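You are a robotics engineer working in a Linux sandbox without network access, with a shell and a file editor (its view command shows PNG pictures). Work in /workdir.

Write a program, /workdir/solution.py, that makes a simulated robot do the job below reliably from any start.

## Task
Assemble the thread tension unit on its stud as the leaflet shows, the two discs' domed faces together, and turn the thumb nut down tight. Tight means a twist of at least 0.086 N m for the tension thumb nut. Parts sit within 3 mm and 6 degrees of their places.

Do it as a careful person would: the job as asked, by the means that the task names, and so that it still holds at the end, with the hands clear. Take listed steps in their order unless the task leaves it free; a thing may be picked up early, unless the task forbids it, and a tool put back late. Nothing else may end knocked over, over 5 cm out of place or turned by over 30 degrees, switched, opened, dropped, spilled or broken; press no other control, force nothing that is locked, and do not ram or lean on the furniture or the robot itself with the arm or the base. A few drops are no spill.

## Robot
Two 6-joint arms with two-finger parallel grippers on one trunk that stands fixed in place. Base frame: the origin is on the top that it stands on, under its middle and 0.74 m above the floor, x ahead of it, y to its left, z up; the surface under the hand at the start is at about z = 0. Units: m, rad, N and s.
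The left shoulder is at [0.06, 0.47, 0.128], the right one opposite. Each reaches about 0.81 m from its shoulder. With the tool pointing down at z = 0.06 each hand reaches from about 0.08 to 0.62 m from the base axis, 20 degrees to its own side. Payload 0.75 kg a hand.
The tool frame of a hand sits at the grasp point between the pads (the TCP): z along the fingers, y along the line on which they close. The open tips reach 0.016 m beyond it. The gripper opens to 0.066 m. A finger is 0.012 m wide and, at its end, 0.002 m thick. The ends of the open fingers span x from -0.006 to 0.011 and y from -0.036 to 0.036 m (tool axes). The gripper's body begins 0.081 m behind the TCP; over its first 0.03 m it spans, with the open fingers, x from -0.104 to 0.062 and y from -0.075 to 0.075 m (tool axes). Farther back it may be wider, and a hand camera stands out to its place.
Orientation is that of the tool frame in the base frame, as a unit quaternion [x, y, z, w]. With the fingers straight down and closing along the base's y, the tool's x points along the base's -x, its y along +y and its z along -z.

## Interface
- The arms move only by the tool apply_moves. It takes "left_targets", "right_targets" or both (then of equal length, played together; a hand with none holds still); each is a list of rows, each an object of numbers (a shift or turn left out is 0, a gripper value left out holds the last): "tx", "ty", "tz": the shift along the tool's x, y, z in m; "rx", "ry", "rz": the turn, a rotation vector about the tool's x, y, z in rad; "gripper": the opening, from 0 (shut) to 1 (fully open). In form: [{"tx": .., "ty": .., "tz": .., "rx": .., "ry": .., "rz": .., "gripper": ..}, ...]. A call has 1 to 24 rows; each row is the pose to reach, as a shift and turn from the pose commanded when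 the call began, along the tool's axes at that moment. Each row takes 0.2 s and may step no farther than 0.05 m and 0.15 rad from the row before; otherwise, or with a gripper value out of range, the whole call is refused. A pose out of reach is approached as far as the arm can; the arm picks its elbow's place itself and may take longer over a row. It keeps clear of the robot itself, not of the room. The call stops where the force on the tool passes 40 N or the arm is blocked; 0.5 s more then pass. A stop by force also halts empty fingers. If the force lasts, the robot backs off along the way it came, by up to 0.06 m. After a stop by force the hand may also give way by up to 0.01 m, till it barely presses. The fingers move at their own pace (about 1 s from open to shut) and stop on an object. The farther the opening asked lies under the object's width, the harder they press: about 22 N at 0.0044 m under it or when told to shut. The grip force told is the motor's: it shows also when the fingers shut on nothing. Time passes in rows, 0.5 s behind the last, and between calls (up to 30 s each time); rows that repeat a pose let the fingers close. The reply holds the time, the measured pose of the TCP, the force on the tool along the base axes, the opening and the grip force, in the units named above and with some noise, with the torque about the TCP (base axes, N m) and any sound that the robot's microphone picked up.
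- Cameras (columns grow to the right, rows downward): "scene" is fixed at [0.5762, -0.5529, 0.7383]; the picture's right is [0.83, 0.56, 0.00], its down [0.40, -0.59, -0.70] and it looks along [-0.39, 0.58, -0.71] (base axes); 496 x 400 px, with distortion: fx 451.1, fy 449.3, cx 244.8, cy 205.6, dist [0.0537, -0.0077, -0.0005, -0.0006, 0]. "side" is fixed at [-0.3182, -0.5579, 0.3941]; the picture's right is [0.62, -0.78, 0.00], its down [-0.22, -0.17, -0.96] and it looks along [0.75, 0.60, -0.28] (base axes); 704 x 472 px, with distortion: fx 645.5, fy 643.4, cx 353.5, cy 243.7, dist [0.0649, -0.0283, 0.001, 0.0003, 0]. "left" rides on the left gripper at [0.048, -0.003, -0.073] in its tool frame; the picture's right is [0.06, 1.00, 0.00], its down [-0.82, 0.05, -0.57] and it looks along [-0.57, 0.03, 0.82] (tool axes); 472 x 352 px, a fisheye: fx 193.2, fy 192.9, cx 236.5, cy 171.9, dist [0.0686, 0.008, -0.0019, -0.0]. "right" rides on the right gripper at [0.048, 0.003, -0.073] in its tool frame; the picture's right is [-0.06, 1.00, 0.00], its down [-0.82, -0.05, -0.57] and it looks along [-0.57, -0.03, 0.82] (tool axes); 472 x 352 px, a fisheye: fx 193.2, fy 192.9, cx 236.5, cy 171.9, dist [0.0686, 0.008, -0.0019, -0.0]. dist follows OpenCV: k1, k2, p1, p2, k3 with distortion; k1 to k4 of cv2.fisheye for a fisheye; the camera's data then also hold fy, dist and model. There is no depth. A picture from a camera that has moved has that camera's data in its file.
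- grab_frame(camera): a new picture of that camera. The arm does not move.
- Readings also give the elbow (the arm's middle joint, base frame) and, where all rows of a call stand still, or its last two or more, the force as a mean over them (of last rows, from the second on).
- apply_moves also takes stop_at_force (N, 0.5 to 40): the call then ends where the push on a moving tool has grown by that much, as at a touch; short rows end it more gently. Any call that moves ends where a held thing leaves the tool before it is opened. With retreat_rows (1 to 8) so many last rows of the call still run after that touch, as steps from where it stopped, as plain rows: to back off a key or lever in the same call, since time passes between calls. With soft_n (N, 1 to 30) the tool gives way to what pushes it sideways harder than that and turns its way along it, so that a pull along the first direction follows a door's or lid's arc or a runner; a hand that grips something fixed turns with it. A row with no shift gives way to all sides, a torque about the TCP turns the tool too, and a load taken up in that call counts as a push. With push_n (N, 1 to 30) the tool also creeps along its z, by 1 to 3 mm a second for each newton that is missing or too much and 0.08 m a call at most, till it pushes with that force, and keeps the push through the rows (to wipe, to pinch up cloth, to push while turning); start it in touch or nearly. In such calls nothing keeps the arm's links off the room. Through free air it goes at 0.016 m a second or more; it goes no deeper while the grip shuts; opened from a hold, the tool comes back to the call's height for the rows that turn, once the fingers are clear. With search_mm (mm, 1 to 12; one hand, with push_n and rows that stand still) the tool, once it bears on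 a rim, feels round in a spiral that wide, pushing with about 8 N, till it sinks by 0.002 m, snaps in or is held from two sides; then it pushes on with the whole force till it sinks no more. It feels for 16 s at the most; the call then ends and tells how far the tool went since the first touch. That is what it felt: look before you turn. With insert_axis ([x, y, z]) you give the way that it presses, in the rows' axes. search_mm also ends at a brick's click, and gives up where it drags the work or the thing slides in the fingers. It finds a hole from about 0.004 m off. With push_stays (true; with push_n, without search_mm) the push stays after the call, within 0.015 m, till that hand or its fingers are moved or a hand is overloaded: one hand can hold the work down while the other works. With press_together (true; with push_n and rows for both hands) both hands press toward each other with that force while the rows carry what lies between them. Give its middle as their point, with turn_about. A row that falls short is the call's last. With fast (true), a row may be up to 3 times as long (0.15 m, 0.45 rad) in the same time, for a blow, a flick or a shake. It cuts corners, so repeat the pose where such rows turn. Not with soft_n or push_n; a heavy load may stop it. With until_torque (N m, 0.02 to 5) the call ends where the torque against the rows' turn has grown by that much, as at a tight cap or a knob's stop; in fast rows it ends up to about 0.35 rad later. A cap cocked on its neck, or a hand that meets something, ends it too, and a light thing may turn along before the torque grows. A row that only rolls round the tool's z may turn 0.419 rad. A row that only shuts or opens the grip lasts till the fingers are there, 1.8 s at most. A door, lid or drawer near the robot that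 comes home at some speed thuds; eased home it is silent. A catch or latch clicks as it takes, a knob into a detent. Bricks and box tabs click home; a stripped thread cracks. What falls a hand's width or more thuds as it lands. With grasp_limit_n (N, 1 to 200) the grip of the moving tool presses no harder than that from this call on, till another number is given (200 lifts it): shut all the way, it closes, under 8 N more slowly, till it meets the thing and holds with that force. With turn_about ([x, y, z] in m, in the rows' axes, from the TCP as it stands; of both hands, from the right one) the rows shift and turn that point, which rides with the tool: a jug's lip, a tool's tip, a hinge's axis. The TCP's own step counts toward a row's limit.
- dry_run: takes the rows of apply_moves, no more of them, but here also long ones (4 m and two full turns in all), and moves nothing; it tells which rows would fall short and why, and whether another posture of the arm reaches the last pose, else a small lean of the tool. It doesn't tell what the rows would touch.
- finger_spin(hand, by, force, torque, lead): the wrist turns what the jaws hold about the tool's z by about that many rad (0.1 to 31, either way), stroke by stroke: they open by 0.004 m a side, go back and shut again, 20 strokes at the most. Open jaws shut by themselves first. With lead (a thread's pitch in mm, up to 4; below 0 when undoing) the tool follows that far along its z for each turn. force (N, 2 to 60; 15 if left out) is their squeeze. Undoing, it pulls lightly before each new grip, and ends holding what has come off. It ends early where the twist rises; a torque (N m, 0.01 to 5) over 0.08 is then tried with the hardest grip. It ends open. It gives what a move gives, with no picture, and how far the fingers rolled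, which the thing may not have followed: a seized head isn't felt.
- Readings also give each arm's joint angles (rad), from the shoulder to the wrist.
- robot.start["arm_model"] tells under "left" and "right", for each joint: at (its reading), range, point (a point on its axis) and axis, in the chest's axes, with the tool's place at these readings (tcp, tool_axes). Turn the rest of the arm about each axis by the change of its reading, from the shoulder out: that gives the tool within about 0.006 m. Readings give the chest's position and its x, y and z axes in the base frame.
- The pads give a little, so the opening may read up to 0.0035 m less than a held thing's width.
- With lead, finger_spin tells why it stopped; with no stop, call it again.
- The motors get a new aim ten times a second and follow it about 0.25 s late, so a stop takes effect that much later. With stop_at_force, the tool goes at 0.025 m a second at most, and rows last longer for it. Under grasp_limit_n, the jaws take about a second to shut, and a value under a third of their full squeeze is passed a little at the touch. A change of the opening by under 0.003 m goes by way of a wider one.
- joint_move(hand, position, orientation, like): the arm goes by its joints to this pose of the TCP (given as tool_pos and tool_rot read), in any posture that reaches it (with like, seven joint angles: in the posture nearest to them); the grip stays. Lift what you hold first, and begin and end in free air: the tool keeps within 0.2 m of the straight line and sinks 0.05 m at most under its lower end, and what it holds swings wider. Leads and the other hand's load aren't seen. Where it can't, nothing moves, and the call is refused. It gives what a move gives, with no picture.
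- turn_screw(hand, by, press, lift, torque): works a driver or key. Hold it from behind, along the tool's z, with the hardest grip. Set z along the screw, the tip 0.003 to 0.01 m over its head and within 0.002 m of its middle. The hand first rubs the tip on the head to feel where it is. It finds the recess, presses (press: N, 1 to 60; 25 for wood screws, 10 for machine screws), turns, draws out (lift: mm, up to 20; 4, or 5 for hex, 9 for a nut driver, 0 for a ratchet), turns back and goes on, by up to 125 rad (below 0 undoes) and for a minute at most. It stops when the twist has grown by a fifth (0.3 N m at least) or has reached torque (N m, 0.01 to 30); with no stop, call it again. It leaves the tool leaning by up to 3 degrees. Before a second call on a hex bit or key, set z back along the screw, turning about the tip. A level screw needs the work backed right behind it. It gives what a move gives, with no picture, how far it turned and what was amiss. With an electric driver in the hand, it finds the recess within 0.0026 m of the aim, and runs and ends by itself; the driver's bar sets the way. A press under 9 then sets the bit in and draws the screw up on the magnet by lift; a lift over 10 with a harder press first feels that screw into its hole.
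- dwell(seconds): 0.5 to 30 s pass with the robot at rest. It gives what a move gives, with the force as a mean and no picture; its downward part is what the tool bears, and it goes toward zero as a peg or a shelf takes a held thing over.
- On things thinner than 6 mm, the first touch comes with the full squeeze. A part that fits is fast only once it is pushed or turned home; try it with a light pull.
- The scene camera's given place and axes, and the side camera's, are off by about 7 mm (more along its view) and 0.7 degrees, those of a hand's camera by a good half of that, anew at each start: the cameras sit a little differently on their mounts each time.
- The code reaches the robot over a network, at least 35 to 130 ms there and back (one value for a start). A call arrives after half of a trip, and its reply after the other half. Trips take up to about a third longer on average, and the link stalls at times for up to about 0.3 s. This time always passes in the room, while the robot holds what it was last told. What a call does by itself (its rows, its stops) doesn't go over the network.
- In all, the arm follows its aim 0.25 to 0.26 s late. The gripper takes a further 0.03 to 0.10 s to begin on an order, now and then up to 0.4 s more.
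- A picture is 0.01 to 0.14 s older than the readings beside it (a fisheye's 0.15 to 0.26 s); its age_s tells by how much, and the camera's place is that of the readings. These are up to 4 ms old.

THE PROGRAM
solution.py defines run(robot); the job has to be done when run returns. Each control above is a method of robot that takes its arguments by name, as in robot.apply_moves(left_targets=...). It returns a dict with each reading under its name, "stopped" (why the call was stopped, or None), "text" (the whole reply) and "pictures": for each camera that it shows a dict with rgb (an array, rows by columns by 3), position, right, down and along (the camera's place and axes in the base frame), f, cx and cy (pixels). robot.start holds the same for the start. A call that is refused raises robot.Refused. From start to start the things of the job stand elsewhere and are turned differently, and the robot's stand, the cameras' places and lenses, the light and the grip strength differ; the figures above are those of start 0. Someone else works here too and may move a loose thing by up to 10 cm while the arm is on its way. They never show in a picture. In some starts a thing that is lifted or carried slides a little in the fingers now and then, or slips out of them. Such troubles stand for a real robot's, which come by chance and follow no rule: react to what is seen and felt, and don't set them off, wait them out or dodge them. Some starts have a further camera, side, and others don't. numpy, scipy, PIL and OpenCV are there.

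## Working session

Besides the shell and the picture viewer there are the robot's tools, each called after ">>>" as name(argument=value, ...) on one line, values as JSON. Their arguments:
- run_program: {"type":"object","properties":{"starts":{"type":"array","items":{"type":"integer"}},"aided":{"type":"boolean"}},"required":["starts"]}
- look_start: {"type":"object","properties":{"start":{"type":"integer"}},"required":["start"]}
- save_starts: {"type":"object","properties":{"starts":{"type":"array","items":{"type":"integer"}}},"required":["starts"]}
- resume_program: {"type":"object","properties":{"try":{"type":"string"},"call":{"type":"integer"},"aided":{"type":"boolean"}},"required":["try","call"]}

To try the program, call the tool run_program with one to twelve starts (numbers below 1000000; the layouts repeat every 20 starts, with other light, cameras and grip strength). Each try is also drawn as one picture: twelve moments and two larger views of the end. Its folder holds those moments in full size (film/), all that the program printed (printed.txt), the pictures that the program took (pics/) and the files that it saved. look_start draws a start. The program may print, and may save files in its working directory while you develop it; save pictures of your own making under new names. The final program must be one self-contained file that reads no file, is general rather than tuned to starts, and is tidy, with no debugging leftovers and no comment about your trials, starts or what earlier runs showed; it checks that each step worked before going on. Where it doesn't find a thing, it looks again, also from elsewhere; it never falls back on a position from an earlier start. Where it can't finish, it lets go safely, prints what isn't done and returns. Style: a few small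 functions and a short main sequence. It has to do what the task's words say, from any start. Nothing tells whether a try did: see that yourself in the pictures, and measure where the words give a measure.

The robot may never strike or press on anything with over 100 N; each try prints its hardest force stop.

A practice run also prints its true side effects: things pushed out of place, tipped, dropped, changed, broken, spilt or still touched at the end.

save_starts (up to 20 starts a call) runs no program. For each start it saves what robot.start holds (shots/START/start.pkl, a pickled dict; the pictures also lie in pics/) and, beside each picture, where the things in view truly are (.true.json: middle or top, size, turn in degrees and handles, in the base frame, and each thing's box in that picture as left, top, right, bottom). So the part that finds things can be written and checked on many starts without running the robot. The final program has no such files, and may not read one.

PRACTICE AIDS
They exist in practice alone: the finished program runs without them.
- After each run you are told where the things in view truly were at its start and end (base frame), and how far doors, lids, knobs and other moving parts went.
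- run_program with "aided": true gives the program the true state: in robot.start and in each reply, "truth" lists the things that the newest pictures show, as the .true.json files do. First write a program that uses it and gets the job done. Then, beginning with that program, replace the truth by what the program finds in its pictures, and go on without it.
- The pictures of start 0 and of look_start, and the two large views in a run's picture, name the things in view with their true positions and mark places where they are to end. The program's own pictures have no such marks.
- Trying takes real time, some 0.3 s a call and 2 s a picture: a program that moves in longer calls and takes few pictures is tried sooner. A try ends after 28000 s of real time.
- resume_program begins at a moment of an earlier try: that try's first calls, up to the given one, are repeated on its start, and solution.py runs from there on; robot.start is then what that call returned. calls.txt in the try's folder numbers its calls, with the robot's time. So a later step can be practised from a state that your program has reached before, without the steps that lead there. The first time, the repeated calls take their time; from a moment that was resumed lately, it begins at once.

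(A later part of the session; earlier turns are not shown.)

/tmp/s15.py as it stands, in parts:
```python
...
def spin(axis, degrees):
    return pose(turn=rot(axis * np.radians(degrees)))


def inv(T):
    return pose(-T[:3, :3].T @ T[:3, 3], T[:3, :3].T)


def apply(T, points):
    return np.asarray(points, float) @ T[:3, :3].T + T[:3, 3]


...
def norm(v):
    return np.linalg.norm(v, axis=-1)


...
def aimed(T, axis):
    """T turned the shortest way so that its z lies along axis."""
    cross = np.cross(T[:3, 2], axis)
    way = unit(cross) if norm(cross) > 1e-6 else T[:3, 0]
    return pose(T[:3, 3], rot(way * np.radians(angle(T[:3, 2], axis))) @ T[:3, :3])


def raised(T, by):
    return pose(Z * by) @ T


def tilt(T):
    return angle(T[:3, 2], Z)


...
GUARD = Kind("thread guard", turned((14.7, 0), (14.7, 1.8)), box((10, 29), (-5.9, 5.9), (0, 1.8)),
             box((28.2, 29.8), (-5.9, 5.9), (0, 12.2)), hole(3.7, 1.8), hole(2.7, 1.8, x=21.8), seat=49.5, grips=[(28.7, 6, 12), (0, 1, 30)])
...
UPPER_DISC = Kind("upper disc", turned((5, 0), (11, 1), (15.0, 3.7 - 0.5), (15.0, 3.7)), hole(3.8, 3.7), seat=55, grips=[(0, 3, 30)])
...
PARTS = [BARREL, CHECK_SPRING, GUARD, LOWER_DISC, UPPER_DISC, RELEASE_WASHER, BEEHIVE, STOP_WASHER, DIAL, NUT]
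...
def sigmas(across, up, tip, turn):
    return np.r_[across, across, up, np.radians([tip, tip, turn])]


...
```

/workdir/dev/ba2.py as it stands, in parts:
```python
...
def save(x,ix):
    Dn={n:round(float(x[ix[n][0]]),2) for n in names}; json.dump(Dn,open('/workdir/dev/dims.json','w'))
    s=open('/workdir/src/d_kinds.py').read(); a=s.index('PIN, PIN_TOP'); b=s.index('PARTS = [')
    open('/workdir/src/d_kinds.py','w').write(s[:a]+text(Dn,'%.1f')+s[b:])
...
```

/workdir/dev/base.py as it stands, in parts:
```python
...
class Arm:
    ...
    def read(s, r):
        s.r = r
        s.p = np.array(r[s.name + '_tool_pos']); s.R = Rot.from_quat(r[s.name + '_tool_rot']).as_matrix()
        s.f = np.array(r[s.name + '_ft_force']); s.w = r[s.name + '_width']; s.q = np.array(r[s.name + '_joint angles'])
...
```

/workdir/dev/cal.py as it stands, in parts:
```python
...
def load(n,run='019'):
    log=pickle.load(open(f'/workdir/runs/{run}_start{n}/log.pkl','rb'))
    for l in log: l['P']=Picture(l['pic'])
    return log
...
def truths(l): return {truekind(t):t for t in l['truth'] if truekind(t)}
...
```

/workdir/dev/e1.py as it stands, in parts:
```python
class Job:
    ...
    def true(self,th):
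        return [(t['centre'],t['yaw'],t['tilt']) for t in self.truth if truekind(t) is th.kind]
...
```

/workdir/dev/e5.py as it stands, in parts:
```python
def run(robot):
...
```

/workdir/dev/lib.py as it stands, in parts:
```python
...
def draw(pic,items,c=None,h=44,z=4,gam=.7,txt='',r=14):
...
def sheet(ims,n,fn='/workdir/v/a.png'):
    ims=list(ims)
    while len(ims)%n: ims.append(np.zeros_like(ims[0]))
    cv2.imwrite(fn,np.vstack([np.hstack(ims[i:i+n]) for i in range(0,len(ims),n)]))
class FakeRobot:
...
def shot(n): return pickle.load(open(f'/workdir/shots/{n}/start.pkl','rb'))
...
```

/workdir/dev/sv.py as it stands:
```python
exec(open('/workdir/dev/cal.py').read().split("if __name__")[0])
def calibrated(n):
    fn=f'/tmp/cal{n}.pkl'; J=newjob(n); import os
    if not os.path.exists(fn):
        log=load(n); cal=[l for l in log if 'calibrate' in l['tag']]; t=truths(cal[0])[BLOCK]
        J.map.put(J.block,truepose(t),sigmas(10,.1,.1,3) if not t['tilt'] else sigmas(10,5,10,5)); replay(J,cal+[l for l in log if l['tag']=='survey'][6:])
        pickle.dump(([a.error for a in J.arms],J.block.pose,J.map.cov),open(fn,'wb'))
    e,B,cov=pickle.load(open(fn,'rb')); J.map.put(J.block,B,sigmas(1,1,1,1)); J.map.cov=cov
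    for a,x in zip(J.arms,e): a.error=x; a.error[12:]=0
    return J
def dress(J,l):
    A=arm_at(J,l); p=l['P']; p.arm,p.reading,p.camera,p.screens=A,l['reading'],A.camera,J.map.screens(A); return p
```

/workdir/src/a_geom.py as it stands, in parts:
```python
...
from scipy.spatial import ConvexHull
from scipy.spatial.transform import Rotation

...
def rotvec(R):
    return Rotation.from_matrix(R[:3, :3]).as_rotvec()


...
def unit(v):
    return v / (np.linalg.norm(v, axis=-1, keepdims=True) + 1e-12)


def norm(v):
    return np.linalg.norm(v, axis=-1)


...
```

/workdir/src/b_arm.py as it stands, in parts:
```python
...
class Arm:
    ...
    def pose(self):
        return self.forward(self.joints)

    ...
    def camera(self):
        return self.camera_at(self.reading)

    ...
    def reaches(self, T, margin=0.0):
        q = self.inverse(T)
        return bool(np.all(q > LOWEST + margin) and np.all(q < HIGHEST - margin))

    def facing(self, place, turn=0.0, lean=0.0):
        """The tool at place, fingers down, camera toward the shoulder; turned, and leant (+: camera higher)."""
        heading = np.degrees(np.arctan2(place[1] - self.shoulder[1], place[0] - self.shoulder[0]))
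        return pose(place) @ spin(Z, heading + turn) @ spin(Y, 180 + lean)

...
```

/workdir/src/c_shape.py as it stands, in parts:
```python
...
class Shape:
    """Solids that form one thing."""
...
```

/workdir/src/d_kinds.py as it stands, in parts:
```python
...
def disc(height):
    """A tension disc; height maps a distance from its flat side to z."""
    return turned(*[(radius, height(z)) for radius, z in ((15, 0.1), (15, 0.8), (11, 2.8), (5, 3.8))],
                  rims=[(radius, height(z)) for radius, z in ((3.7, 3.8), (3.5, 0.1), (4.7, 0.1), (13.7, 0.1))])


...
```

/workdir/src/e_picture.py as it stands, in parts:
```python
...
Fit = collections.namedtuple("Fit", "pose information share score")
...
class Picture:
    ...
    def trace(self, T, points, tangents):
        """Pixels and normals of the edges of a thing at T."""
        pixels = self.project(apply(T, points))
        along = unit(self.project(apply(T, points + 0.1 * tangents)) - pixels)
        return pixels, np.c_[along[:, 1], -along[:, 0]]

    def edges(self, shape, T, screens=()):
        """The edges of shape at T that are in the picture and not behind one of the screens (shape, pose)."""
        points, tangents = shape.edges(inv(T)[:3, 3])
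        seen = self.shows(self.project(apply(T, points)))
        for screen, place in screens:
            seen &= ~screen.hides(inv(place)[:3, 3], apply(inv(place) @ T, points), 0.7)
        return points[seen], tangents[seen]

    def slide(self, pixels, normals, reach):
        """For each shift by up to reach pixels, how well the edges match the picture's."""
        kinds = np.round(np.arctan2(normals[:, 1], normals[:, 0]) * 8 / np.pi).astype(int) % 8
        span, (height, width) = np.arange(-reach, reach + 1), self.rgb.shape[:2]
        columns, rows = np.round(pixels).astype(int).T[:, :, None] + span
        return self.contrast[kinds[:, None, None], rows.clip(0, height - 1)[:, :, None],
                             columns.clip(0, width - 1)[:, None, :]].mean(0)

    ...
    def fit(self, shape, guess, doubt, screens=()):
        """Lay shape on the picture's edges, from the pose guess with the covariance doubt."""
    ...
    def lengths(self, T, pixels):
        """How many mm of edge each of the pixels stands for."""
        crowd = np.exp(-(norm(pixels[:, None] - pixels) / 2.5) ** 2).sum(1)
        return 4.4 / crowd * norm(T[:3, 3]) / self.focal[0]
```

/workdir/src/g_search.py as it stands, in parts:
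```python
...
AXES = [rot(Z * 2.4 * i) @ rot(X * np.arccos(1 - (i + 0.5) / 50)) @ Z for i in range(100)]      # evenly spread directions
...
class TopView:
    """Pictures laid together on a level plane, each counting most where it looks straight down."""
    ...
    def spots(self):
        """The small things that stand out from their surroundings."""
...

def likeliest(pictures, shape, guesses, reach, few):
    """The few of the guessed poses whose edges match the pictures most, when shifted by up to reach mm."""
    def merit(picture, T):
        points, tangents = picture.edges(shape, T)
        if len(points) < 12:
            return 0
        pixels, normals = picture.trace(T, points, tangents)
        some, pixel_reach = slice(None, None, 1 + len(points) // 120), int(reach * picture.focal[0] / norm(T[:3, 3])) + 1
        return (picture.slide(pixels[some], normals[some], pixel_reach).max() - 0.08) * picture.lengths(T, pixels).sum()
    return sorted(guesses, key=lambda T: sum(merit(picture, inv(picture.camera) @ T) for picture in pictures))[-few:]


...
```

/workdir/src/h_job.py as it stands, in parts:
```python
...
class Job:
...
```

```bash
cd /workdir; grep -l -i "drag" runs/*/printed.txt runs/*/solution.py dev/*.py 2>/dev/null; for d in runs/008_start9 runs/009_start0; do echo == $d; tail -n 12 $d/printed.txt | cut -c1-220; done; python3 - <<'E'
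import json,glob
for f in glob.glob('/workdir/shots/0/pics/*scene*.true.json'):
    for t in json.load(open(f))['things']: print({k:v for k,v in t.items() if k!='box'})
E
```

```text
== runs/008_start9
it found no way there; nothing moved
== runs/009_start0
[{'name': 'tension stud block', 'centre': [0.342, -0.021, 0.064], 'size': [0.1, 0.08, 0.104], 'yaw': 45.0, 'tilt': 0, 'foot_top_z': [0.012, 0.116]}]
lift [341.71 -22.88 114.15] (array([ -0.29,  -1.88, -10.85]), array([0.16, 1.06, 0.09])) f [ -2.4  -2.8 -13.9] w 5.9
dwell [341.61 -22.98 115.55]  f [ -2.1  -5.8 -13.3] w 5.9
[{'name': 'tension stud block', 'centre': [0.342, -0.022, 0.064], 'size': [0.1, 0.08, 0.104], 'yaw': 45.0, 'tilt': 0, 'foot_top_z': [0.012, 0.116]}]
carry [278.65 -13.44 115.3 ] (array([13.65, -3.44, -9.7 ]), array([0.68, 0.83, 1.2 ])) f [ 9.7  7.5 -2.9] w 5.8
[{'name': 'tension stud block', 'centre': [0.278, -0.01, 0.064], 'size': [0.1, 0.08, 0.104], 'yaw': 61.0, 'tilt': 0, 'foot_top_z': [0.012, 0.116]}]
down [278.2  -12.72 110.89] (array([13.2 , -2.72, 18.89]), array([ 1.72, -1.96,  0.95])) f [ 9.5  3.4 12.5] w 5.9
[{'name': 'tension stud block', 'centre': [0.278, -0.01, 0.064], 'size': [0.1, 0.08, 0.104], 'yaw': 61.0, 'tilt': 0, 'foot_top_z': [0.012, 0.116]}]
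[{'name': 'tension stud block', 'centre': [0.278, -0.01, 0.064], 'size': [0.1, 0.08, 0.104], 'yaw': 61.0, 'tilt': 0, 'foot_top_z': [0.012, 0.116]}]
True [ 0.99  0.27  1.62  0.8   0.62 -1.09]
True [ 1.03  0.31  1.48  0.49  0.79 -0.79]
True [ 1.28  0.24  1.66 -0.67  0.51  0.88]
{'name': 'tension stud block', 'centre': [0.342, -0.021, 0.064], 'size': [0.1, 0.08, 0.104], 'yaw': 45.0, 'tilt': 0, 'foot_top_z': [0.012, 0.116]}
{'name': 'spring barrel', 'centre': [0.359, 0.31, 0.021], 'size': [0.026, 0.026, 0.018], 'yaw': -114.0, 'tilt': 0, 'foot_top_z': [0.012, 0.03]}
{'name': 'check spring', 'centre': [0.274, 0.205, 0.025], 'size': [0.035, 0.016, 0.008], 'yaw': 0.0, 'tilt': 0, 'foot_top_z': [0.021, 0.029]}
{'name': 'thread guard', 'centre': [0.288, 0.117, 0.019], 'size': [0.045, 0.03, 0.013], 'yaw': 15.0, 'tilt': 0, 'foot_top_z': [0.012, 0.025]}
{'name': 'tension disc', 'centre': [0.355, 0.14, 0.023], 'size': [0.03, 0.03, 0.004], 'yaw': -90.0, 'tilt': 0, 'foot_top_z': [0.021, 0.025]}
{'name': 'tension disc', 'centre': [0.355, 0.22, 0.023], 'size': [0.03, 0.03, 0.004], 'yaw': -90.0, 'tilt': 180, 'foot_top_z': [0.021, 0.025]}
{'name': 'release washer', 'centre': [0.265, -0.145, 0.023], 'size': [0.022, 0.022, 0.004], 'yaw': -90.0, 'tilt': 0, 'foot_top_z': [0.021, 0.025]}
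{'name': 'beehive spring', 'centre': [0.376, -0.243, 0.019], 'size': [0.021, 0.021, 0.014], 'yaw': -127.0, 'tilt': 0, 'foot_top_z': [0.012, 0.026]}
{'name': 'stop washer', 'centre': [0.265, -0.3, 0.023], 'size': [0.018, 0.018, 0.004], 'yaw': -90.0, 'tilt': 0, 'foot_top_z': [0.021, 0.025]}
{'name': 'numbered dial', 'centre': [0.355, -0.16, 0.018], 'size': [0.035, 0.035, 0.012], 'yaw': -90.0, 'tilt': 0, 'foot_top_z': [0.012, 0.024]}
{'name': 'tension thumb nut', 'centre': [0.315, -0.209, 0.019], 'size': [0.025, 0.025, 0.013], 'yaw': 16.0, 'tilt': 0, 'foot_top_z': [0.012, 0.025]}
{'name': 'tension unit board', 'centre': [0.35, -0.01, 0.014], 'size': [0.8, 0.31, 0.027], 'yaw': -90.0, 'tilt': 0, 'foot_top_z': [0.0, 0.027]}
{'name': 'tension unit leaflet', 'centre': [0.615, 0.02, 0.133], 'size': [0.42, 0.193, 0.265], 'yaw': -92.0, 'tilt': 0, 'foot_top_z': [0.0, 0.265]}
{'name': 'blue shorts', 'centre': [0.296, -0.545, 0.031], 'corners': [[0.227, -0.623, 0.015], [0.408, -0.613, 0.02], [0.361, -0.471, 0.011], [0.242, -0.45, 0.042]], 'top_z': 0.086}
{'name': 'grey mending basket', 'centre': [0.31, -0.544, 0.03], 'size': [0.25, 0.21, 0.06], 'yaw': -90.0, 'tilt': 0, 'foot_top_z': [0.0, 0.06]}
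```

```bash
cd /workdir; cp -r src src_old1; python3 - <<'E'
import re
s=open('src/g_search.py').read()
a=s.index('def likeliest'); 
new='''def strangeness(kind, spot):
    return norm((spot.tint - kind.tint) / [0.3, 0.09, 0.11])


def resting(shape, T, levels):
    """T raised or lowered until the shape stands on the nearest of the levels."""
    bottom = apply(T, shape.corners)[:, 2].min() - shape.corners[:, 2].min()
    return raised(T, min(np.subtract(levels, bottom), key=abs))


def settled(shape, T, levels):
    """As resting, and laid flat if it is nearly so."""
    return resting(shape, aimed(T, Z * np.sign(T[2, 2])) if abs(T[2, 2]) > 0.995 else T, levels)


def likeliest(pictures, shape, guesses, reach, few):
    """The few of the guessed poses whose edges match the pictures most, when shifted by up to reach mm."""
    def merit(picture, T):
        points, tangents = picture.edges(shape, T, picture.screens)
        if len(points) < 12:
            return 0
        pixels, normals = picture.trace(T, points, tangents)
        some, pixel_reach = slice(None, None, 1 + len(points) // 120), int(reach * picture.focal[0] / norm(T[:3, 3])) + 1
        return (picture.slide(pixels[some], normals[some], pixel_reach).max() - 0.08) * picture.lengths(T, pixels).sum()
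    return sorted(guesses, key=lambda T: sum(merit(picture, inv(picture.camera) @ T) for picture in pictures))[-few:]


def fit_all(pictures, shape, T, doubt):
    """Fit shape to one picture after the other, twice round. The pose is in the base frame."""
    cov, fits = np.diag(doubt ** 2), []
    for picture in pictures * 2:
        cov = cov + np.diag(sigmas(0.6, 0.6, 0.3, 0.3) ** 2)
        fits.append(picture.fit(shape, inv(picture.camera) @ T, cov, picture.screens))
        if fits[-1].share > 0.4:
            T, cov = picture.camera @ fits[-1].pose, np.linalg.inv(np.linalg.inv(cov) + fits[-1].information)
    fits = fits[len(pictures):]
    return Fit(T, None, np.mean([fit.share for fit in fits]), np.mean([fit.score for fit in fits]))


def explain(pictures, kind, place, levels, flat):
    """How a part of this kind, lying flat or aslant near place, fits the pictures best; upright has the benefit."""
    def merit(fit):
        afloat = abs(resting(kind.shape, fit.pose, levels)[2, 3] - fit.pose[2, 3])
        return fit.score * (1 + 0.1 * (abs(fit.pose[2, 2]) > 0.997) + 0.04 * fit.pose[2, 2]) - max(afloat - 2.5, 0)

    body, tip = Shape(*kind.shape.solids[:1]) if kind.keyed else kind.shape, 1 if flat else 9
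    guesses = [resting(body, aimed(pose(place), axis) @ pose(-Z * body.corners[:, 2].mean()), [level])
               for axis, level in (itertools.product((Z, -Z), levels) if flat else itertools.product(AXES, [np.mean(levels[:2])]))]
    fits = [fit_all(pictures, body, T, sigmas(5, 1.5 if flat else 5, tip, 1)) for T in likeliest(pictures, body, guesses, 10, 6)]
    if kind.keyed:
        turns = [fit.pose @ spin(Z, turn) for fit in sorted(fits, key=merit)[-4:] for turn in range(0, 360, 9)]
        fits = [fit_all(pictures, kind.shape, T, sigmas(1.5, 1.5, tip / 2, 4)) for T in likeliest(pictures, kind.shape, turns, 1.5, 4)]
    return max(fits, key=merit)._replace(score=max(map(merit, fits)))
'''
open('src/g_search.py','w').write(s[:a]+new)
E
cat > dev/idt.py <<'E'
exec(open('/workdir/dev/sv.py').read())
KN={k.name:k for k in PARTS}; ims=[]
for n in map(int,sys.argv[2:]):
    log=load(n); sv=[l for l in log if l['tag']=='survey']; J=calibrated(n); V=TopView([dress(J,l) for l in sv],15); S=V.spots()
    ids=[l for l in log if l['tag'].startswith('id')]
    for a,b in zip(ids[::2],ids[1::2]):
        name=a['tag'][3:]; ps=[dress(J,a),dress(J,b)]; t=truths(a).get(KN.get(name))
        c=np.array(t['centre'])*1000 if t else apply(a['tool'],[20,0,52]); s=min(S,key=lambda s:norm(s.place[:2]-c[:2]))
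        if norm(s.place[:2]-c[:2])>20: print(n,name,'moved'); continue
        t0=time.time(); R=[]
        for flat in (True,False):
            R+=[(explain(ps,k,s.place,(0,12,21),flat),k) for k in PARTS if strangeness(k,s)<5]
            R.sort(key=lambda r:-r[0].score+2*strangeness(r[1],s))
            if R[0][0].share>.72: break
        f,k=R[0]; o=[r for r in R if r[1] is not k][:1]
        print(n,name[:8],t and t['tilt'],'OK ' if k.name==name else '-- ',' | '.join(f'{k.name[:6]} c{strangeness(k,s):.1f} s{f.score:.0f} {f.share:.2f} t{tilt(f.pose):.0f}' for f,k in R[:1]+o),(apply(f.pose,k.middle)-c).round().astype(int),f'{time.time()-t0:.0f}s',flush=True)
        if t and (k.name!=name or abs(tilt(f.pose)-t['tilt']%180*1-(180 if t['tilt']==180 and k is not UPPER_DISC else 0))>5):
            for p in ps: ims.append(draw(p,[(k.shape,inv(p.camera)@f.pose,p.screens)],h=40,z=2.5,txt=f'{n} {name[:8]}>{k.name[:8]}'))
if ims: sheet(ims,8,f'/workdir/v/{sys.argv[1]}.png')
E
export OMP_NUM_THREADS=1 OPENBLAS_NUM_THREADS=1; rm -f v/a.png v/b.png; (timeout 560 python3 dev/idt.py a 101 103 105 106 > /tmp/a.txt 2>&1 & timeout 560 python3 dev/idt.py b 110 115 117 118 > /tmp/b.txt 2>&1; wait); cat /tmp/a.txt /tmp/b.txt
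```

```text
101 stop was 0 OK  stop w c0.4 s36 0.79 t0 | beehiv c3.8 s20 0.67 t179 [2 2 1] 14s
101 peg None --  check  c1.7 s-5 0.35 t144 | stop w c3.7 s-1 0.39 t180 [10 -1 -1] 75s
101 numbered 0 OK  number c0.9 s62 0.74 t0 | lower  c0.9 s23 0.59 t0 [2 2 1] 15s
101 beehive  0 OK  beehiv c2.1 s37 0.83 t0 | stop w c4.7 s16 0.57 t0 [1 2 3] 7s
101 thumb nu 0 OK  thumb  c0.4 s49 0.75 t1 | releas c3.2 s6 0.46 t0 [ 1  2 -1] 6s
101 thread g 19 OK  thread c1.0 s42 0.65 t21 | releas c2.2 s1 0.41 t137 [-3  3  0] 32s
101 upper di 180 --  spring c2.5 s26 0.61 t179 | upper  c0.0 s19 0.51 t0 [-6  2 -5] 50s
101 spring b 0 OK  spring c1.2 s22 0.52 t1 | lower  c2.1 s9 0.47 t19 [-3  1 -2] 45s
103 stop was 0 OK  stop w c0.2 s34 0.78 t1 | beehiv c3.5 s18 0.65 t180 [-1 -1 -2] 14s
103 peg None --  check  c1.6 s-6 0.33 t158 | stop w c3.6 s-4 0.35 t180 [-9 -8 -6] 65s
103 thumb nu 0 OK  thumb  c1.7 s46 0.72 t0 | releas c2.3 s14 0.54 t179 [-3  0 -2] 17s
103 beehive  0 OK  beehiv c1.3 s26 0.70 t3 | stop w c4.5 s15 0.57 t0 [-2  0 -1] 42s
103 spring b 0 OK  spring c0.5 s54 0.73 t1 | upper  c2.1 s7 0.46 t180 [-3 -3  0] 12s
103 lower di 0 OK  lower  c0.4 s46 0.78 t0 | upper  c0.9 s42 0.78 t180 [-3 -2 -1] 16s
103 check sp 0 OK  check  c0.3 s22 0.58 t1 | beehiv c3.9 s14 0.56 t1 [-3 -2  0] 49s
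103 thread g 28 OK  thread c1.9 s51 0.71 t27 | thumb  c0.4 s-7 0.34 t118 [-4 -3  0] 18s
105 stop was 0 OK  stop w c0.3 s15 0.56 t1 | beehiv c3.5 s12 0.57 t178 [-1 -1  0] 49s
110 beehive  0 OK  beehiv c0.8 s21 0.64 t4 | stop w c3.2 s13 0.54 t0 [-3  2 -1] 53s
110 thumb nu 32 OK  thumb  c1.1 s32 0.67 t26 | releas c3.4 s17 0.59 t32 [-4  0  0] 21s
110 numbered 0 OK  number c0.2 s47 0.66 t0 | upper  c1.4 s15 0.54 t180 [-4  1 -1] 49s
110 spring b 0 OK  spring c0.4 s58 0.74 t0 | lower  c3.2 s6 0.45 t0 [-3  1 -2] 13s
110 lower di 0 OK  lower  c0.5 s41 0.74 t0 | upper  c0.7 s38 0.75 t180 [-3  1  0] 16s
110 upper di 180 --  spring c2.4 s46 0.78 t179 | upper  c0.2 s34 0.71 t179 [-3  1 -8] 16s
110 thread g 0 OK  thread c2.5 s71 0.77 t1 | number c3.5 s37 0.60 t1 [-2  1 -2] 17s
110 peg None --  check  c1.3 s-1 0.39 t11 | lower  c1.8 s-1 0.40 t32 [  5 -15   1] 61s
115 stop was 0 OK  stop w c0.2 s34 0.76 t0 | beehiv c3.4 s18 0.65 t180 [-4  0 -2] 18s
115 beehive  0 OK  beehiv c2.5 s28 0.71 t2 | stop w c1.6 s17 0.62 t155 [-4  1 -1] 52s
115 thumb nu 0 OK  thumb  c0.6 s49 0.75 t0 | releas c2.8 s9 0.48 t0 [-4  1 -2] 8s
115 release  0 OK  releas c0.1 s44 0.79 t0 | thumb  c3.0 s29 0.60 t1 [-3  0 -1] 20s
115 thread g 0 OK  thread c0.9 s68 0.75 t0 | lower  c4.2 s36 0.69 t0 [ 0  1 -1] 14s
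115 lower di 0 OK  lower  c0.3 s53 0.85 t1 | upper  c0.7 s48 0.85 t179 [ 0 -1  1] 16s
115 spring b 0 OK  spring c0.4 s65 0.80 t0 | lower  c2.7 s14 0.51 t0 [-1 -1  1] 12s
115 peg moved
117 beehive  0 OK  beehiv c1.5 s28 0.73 t4 | stop w c4.4 s19 0.61 t1 [ 1 -2 -1] 35s
117 peg None --  stop w c3.8 s-4 0.36 t0 | check  c1.3 s-10 0.32 t151 [ 1 -1 -1] 63s
117 release  0 OK  releas c0.3 s46 0.82 t0 | thumb  c3.2 s26 0.59 t1 [ 2 -2  0] 14s
117 thumb nu 0 OK  thumb  c1.1 s46 0.73 t0 | releas c3.9 s12 0.51 t1 [ 3 -2 -1] 6s
```

```bash
cd /workdir; cat > /tmp/p.py <<'E'
exec(open('/workdir/dev/sv.py').read())
import cProfile,pstats
ims=[]
for n in (101,106,110,117,118):
    log=load(n); J=calibrated(n)
    ids=[l for l in log if l['tag']=='id upper disc']
    ps=[dress(J,l) for l in ids]
    for p in ps:
        best=max((p.fit(UPPER_DISC.shape,inv(p.camera)@pose((355,220,z)),np.diag(sigmas(4,1,1,1)**2),p.screens) for z in (17,19,21,23,25,27)),key=lambda f:f.score)
        print(n,(p.camera@best.pose)[:3,3],best.share,best.score)
        ims.append(draw(p,[(UPPER_DISC.shape,best.pose,p.screens)],h=32,z=5,txt=f'{n}',r=14))
sheet(ims,5)
cProfile.run('explain(ps,UPPER_DISC,np.array([355,220,15.]),(0,12,21),True);explain(ps,GUARD,np.array([355,220,15.]),(0,12,21),False)','/tmp/prof')
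pstats.Stats('/tmp/prof').sort_stats('tottime').print_stats(12)
E
OMP_NUM_THREADS=1 python3 /tmp/p.py | cut -c1-150
```

```text
101 [351.24 219.78  19.4 ] 0.7331067780715725 49.249130526126734
101 [350.56 226.09  25.77] 0.6330554953133812 33.076310213963836
106 [350.5  217.94  20.74] 0.6420478948581992 35.46435723499952
106 [350.23 217.62  20.02] 0.6286581430714567 29.597596704893288
110 [352.59 220.51  18.72] 0.7279154357678116 48.222033240547965
110 [353.2  223.21  22.52] 0.5386949862414454 18.770352719553408
117 [359.51 218.69  19.37] 0.917585058972481 74.44285644979038
117 [358.82 218.77  19.52] 0.8223882177951164 56.73982231122534
118 [352.38 216.44  19.41] 0.809838225736876 59.03534997926913
118 [352.29 215.74  21.58] 0.8018055840227659 54.5826139897408
Mon Dec 21 19:14:58 2026    /tmp/prof

         883487 function calls (883467 primitive calls) in 5.401 seconds

   Ordered by: internal time
   List reduced from 180 to 12 due to restriction <12>

   ncalls  tottime  percall  cumtime  percall filename:lineno(function)
    46248    0.687    0.000    0.687    0.000 {method 'reduce' of 'numpy.ufunc' objects}
     1193    0.630    0.001    0.820    0.001 /workdir/src/e_picture.py:80(slide)
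     7304    0.586    0.000    1.071    0.000 /workdir/src/c_shape.py:31(hides)
      596    0.320    0.001    0.641    0.001 /workdir/src/e_picture.py:139(lengths)
    21912    0.235    0.000    0.235    0.000 /workdir/src/c_shape.py:33(<genexpr>)
     6182    0.232    0.000    0.614    0.000 /workdir/src/e_picture.py:34(project)
       64    0.167    0.003    2.735    0.043 /workdir/src/e_picture.py:116(fit)
     1920    0.129    0.000    0.419    0.000 /workdir/src/a_geom.py:27(rotvec)
     8294    0.116    0.000    0.121    0.000 /workdir/src/a_geom.py:39(apply)
```

View /workdir/v/a.png

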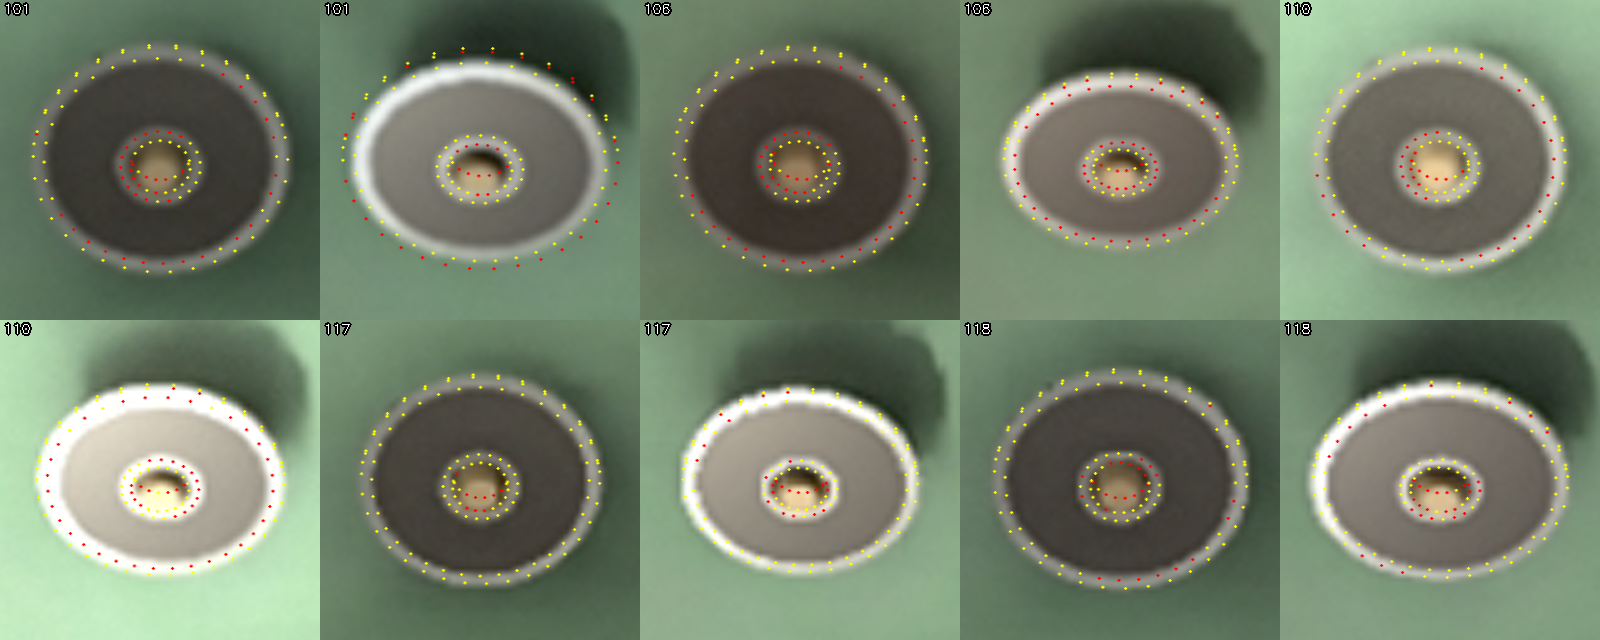

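```bash
cd /workdir; python3 - <<'E'
def sub(fn,a,b):
    s=open(fn).read(); assert s.count(a)==1,(fn,a,s.count(a)); open(fn,'w').write(s.replace(a,b))
sub('src/d_kinds.py','((3.7, 3.8), (3.5, 0.1), (4.7, 0.1), (13.7, 0.1))','((3.7, 3.8), (3.4, 0.1), (5.0, 0.1), (13.3, 0.1))')
sub('src/a_geom.py','''    return Rotation.from_matrix(R[:3, :3]).as_rotvec()
''','''    sine = np.array([R[2, 1] - R[1, 2], R[0, 2] - R[2, 0], R[1, 0] - R[0, 1]])
    return unit(sine) * np.arctan2(norm(sine), np.trace(R[:3, :3]) - 1)
''')
sub('src/a_geom.py','return v / (np.linalg.norm(v, axis=-1, keepdims=True) + 1e-12)','return v / (norm(v)[..., None] + 1e-30)')
sub('src/a_geom.py','return np.linalg.norm(v, axis=-1)','return np.sqrt(np.einsum("...i,...i", v, v))')
sub('src/g_search.py','picture.edges(shape, T, picture.screens)\n        if len','picture.edges(shape, T)\n        if len')
sub('src/g_search.py','sigmas(0.6, 0.6, 0.3, 0.3)','sigmas(1, 1, 0.3, 0.3)')
sub('src/e_picture.py','crowd = np.exp(-(norm(pixels[:, None] - pixels) / 2.5) ** 2).sum(1)','crowd = np.exp(-np.minimum(cdist(pixels, pixels, "sqeuclidean") / 6.25, 20)).sum(1)')
sub('src/a_geom.py','from scipy.spatial.transform','from scipy.spatial.distance import cdist\nfrom scipy.spatial.transform')
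s=open('dev/idt.py').read()
s=s.replace("for k in PARTS if strangeness(k,s)<5]","for k in sorted(PARTS,key=lambda k:strangeness(k,s))[:5 if flat else 3]]").replace("-r[0].score+2*strangeness(r[1],s)","-r[0].score*np.exp(-(strangeness(r[1],s)/4.5)**2)").replace(">.72",">.66")
open('dev/idt.py','w').write(s)
E
cat > /tmp/r.py <<'E'
exec(open('/workdir/dev/lib.py').read())
J=Job(FakeRobot(shot(0))); A=J.arms[0]; print(A.links,A.shoulder)
for z in (30,68,88,125,143,170):
  o=[]
  for lean in (0,5,10,20,30,40):
    d=max(d for d in range(300,820) if A.reaches(A.facing((60+d,470,z),0,-lean))); o.append(d)
  print(z,o)
print(shot(0)['arm_model']['left']['range'])
E
python3 /tmp/r.py; export OMP_NUM_THREADS=1 OPENBLAS_NUM_THREADS=1; rm -f v/a.png v/b.png; (timeout 560 python3 dev/idt.py a 106 105 101 > /tmp/a.txt 2>&1 & timeout 560 python3 dev/idt.py b 118 117 110 > /tmp/b.txt 2>&1; wait); cat /tmp/a.txt /tmp/b.txt
```

```text
[305.82 300.01 199.72] [ 60.  470.2 128.1]
30 [590, 607, 625, 660, 694, 724]
68 [582, 600, 617, 653, 688, 720]
88 [577, 594, 612, 648, 683, 716]
125 [565, 583, 601, 638, 674, 708]
143 [559, 576, 595, 632, 668, 703]
170 [548, 565, 584, 621, 659, 694]
[[-3.05433, 3.05433], [-1.81514, 1.22173], [0.0, 0.0], [0.03491, 3.10669], [-3.05433, 3.05433], [-1.8326, 2.19911], [-3.05433, 3.05433]]
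106 stop was 0 OK  stop w c0.2 s27 0.69 t1 | beehiv c3.6 s17 0.63 t179 [-1 -2  0] 6s
106 peg None --  check  c1.4 s-7 0.34 t19 | upper  c2.1 s-17 0.22 t128 [-3  9  4] 26s
106 numbered 0 OK  number c0.2 s44 0.65 t2 | lower  c1.1 s18 0.56 t1 [-3 -1  1] 19s
106 spring b 134 OK  spring c1.5 s34 0.69 t135 | stop w c1.4 s9 0.65 t70 [-2 -2  0] 22s
106 thumb nu 0 OK  thumb  c0.5 s47 0.73 t0 | releas c3.0 s13 0.52 t0 [-4 -2  1] 10s
106 beehive  0 OK  beehiv c2.0 s27 0.71 t0 | lower  c4.8 s-9 0.33 t0 [-5 -3  0] 7s
106 thread g 0 OK  thread c2.6 s66 0.75 t1 | lower  c2.6 s18 0.54 t1 [-5 -5  0] 9s
106 upper di 180 OK  upper  c0.3 s87 0.90 t0 | lower  c0.6 s79 0.89 t180 [-4 -2  0] 6s
105 stop was 0 OK  stop w c0.3 s23 0.65 t1 | lower  c3.0 s-15 0.28 t0 [ 0 -2 -1] 15s
105 peg None --  check  c1.3 s-13 0.27 t36 | lower  c1.8 s-17 0.25 t43 [-8  0 -6] 21s
105 thumb nu 0 OK  thumb  c1.8 s37 0.67 t3 | releas c4.1 s10 0.49 t0 [-1 -1 -1] 11s
105 beehive  180 OK  beehiv c1.2 s23 0.72 t180 | lower  c2.1 s4 0.43 t0 [-1 -2 -2] 6s
105 lower di 0 OK  lower  c0.3 s50 0.81 t0 | upper  c0.7 s46 0.82 t180 [ 0 -1 -1] 7s
105 spring b 0 OK  spring c0.4 s70 0.83 t0 | lower  c2.7 s12 0.50 t0 [-1 -2 -1] 5s
105 check sp 0 OK  check  c0.6 s26 0.62 t1 | lower  c1.2 s-5 0.36 t34 [ 1 -2 -2] 19s
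105 thread g 0 OK  thread c0.4 s76 0.80 t0 | lower  c4.6 s31 0.65 t0 [ 0 -1 -1] 7s
101 stop was 0 OK  stop w c0.4 s36 0.80 t0 | beehiv c3.8 s21 0.68 t179 [2 2 1] 4s
101 peg None --  check  c1.7 s-4 0.35 t144 | releas c2.8 s-9 0.31 t180 [ 9 -1 -3] 24s
101 numbered 0 OK  number c0.9 s64 0.75 t1 | upper  c1.2 s26 0.64 t179 [2 2 1] 6s
101 beehive  0 OK  beehiv c2.1 s39 0.85 t1 | stop w c4.7 s17 0.59 t0 [1 2 3] 5s
101 thumb nu 0 OK  thumb  c0.4 s50 0.76 t1 | releas c3.2 s15 0.54 t1 [ 1  2 -1] 8s
101 thread g 19 OK  thread c1.0 s50 0.70 t21 | lower  c5.2 s2 0.42 t0 [-3  3 -1] 20s
101 upper di 180 OK  upper  c0.0 s93 0.91 t2 | lower  c0.5 s85 0.91 t178 [-7  2 -2] 8s
101 spring b 0 OK  spring c1.2 s46 0.68 t2 | beehiv c2.3 s4 0.45 t180 [-7  3 -1] 13s
118 peg None --  check  c1.2 s-5 0.38 t154 | lower  c1.8 s-7 0.33 t62 [-4 -2 -1] 31s
118 release  0 OK  releas c0.2 s45 0.81 t0 | thumb  c3.0 s31 0.63 t0 [-12   5  -1] 8s
118 thumb nu 0 OK  thumb  c0.7 s55 0.79 t1 | releas c3.7 s18 0.57 t0 [-15   4   0] 8s
118 beehive  0 OK  beehiv c1.3 s31 0.75 t1 | stop w c2.6 s17 0.58 t0 [-7  0  1] 5s
118 spring b 0 OK  spring c0.8 s66 0.79 t1 | stop w c0.9 s6 0.46 t0 [-5 -4 -1] 4s
118 thread g 0 OK  thread c2.5 s88 0.84 t1 | lower  c3.1 s36 0.69 t1 [-4  1  1] 11s
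118 check sp 0 OK  check  c0.3 s32 0.66 t1 | stop w c3.3 s10 0.50 t0 [-2 -3  0] 19s
118 upper di 180 OK  upper  c0.3 s92 0.91 t2 | lower  c0.8 s83 0.91 t178 [-3 -4  1] 7s
117 beehive  0 OK  beehiv c1.5 s25 0.70 t1 | lower  c4.2 s-5 0.36 t0 [-1 -1  2] 6s
117 peg None --  check  c1.3 s-8 0.32 t151 | lower  c1.9 s-18 0.23 t158 [-4 -6 -6] 21s
117 release  0 OK  releas c0.3 s46 0.82 t0 | thumb  c3.2 s44 0.72 t0 [ 2 -2  0] 9s
117 thumb nu 0 OK  thumb  c1.1 s46 0.73 t0 | releas c3.9 s12 0.51 t1 [ 3 -2 -1] 6s
117 check sp 0 OK  check  c0.7 s34 0.67 t1 | lower  c1.2 s-5 0.36 t0 [ 4 -1 -1] 8s
117 upper di 180 OK  upper  c0.3 s95 0.93 t1 | lower  c0.6 s86 0.94 t179 [ 4 -1 -1] 5s
117 spring barrel moved
117 thread g 46 OK  thread c3.5 s61 0.80 t45 | releas c3.5 s6 0.46 t40 [ 3 -2 -1] 14s
110 beehive  0 OK  beehiv c0.8 s19 0.62 t1 | check  c2.9 s3 0.44 t180 [-3  2 -1] 21s
110 thumb nu 32 OK  thumb  c1.1 s33 0.67 t26 | releas c3.4 s19 0.61 t33 [-4  0  0] 16s
110 numbered 0 OK  number c0.2 s46 0.66 t0 | upper  c1.4 s17 0.56 t179 [-4  1 -2] 8s
110 spring b 0 OK  spring c0.4 s60 0.75 t0 | lower  c3.2 s2 0.41 t0 [-3  1 -2] 6s
110 lower di 0 OK  lower  c0.5 s42 0.74 t0 | upper  c0.7 s38 0.75 t180 [-3  1  0] 6s
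110 upper di 180 OK  upper  c0.2 s69 0.78 t1 | lower  c0.6 s62 0.78 t179 [-3  1 -1] 6s
110 thread g 0 OK  thread c2.5 s71 0.77 t0 | lower  c3.0 s41 0.73 t1 [-3  1 -2] 8s
110 peg None --  check  c1.3 s-3 0.40 t165 | lower  c1.8 s-5 0.35 t34 [  6 -18  -1] 21s
```

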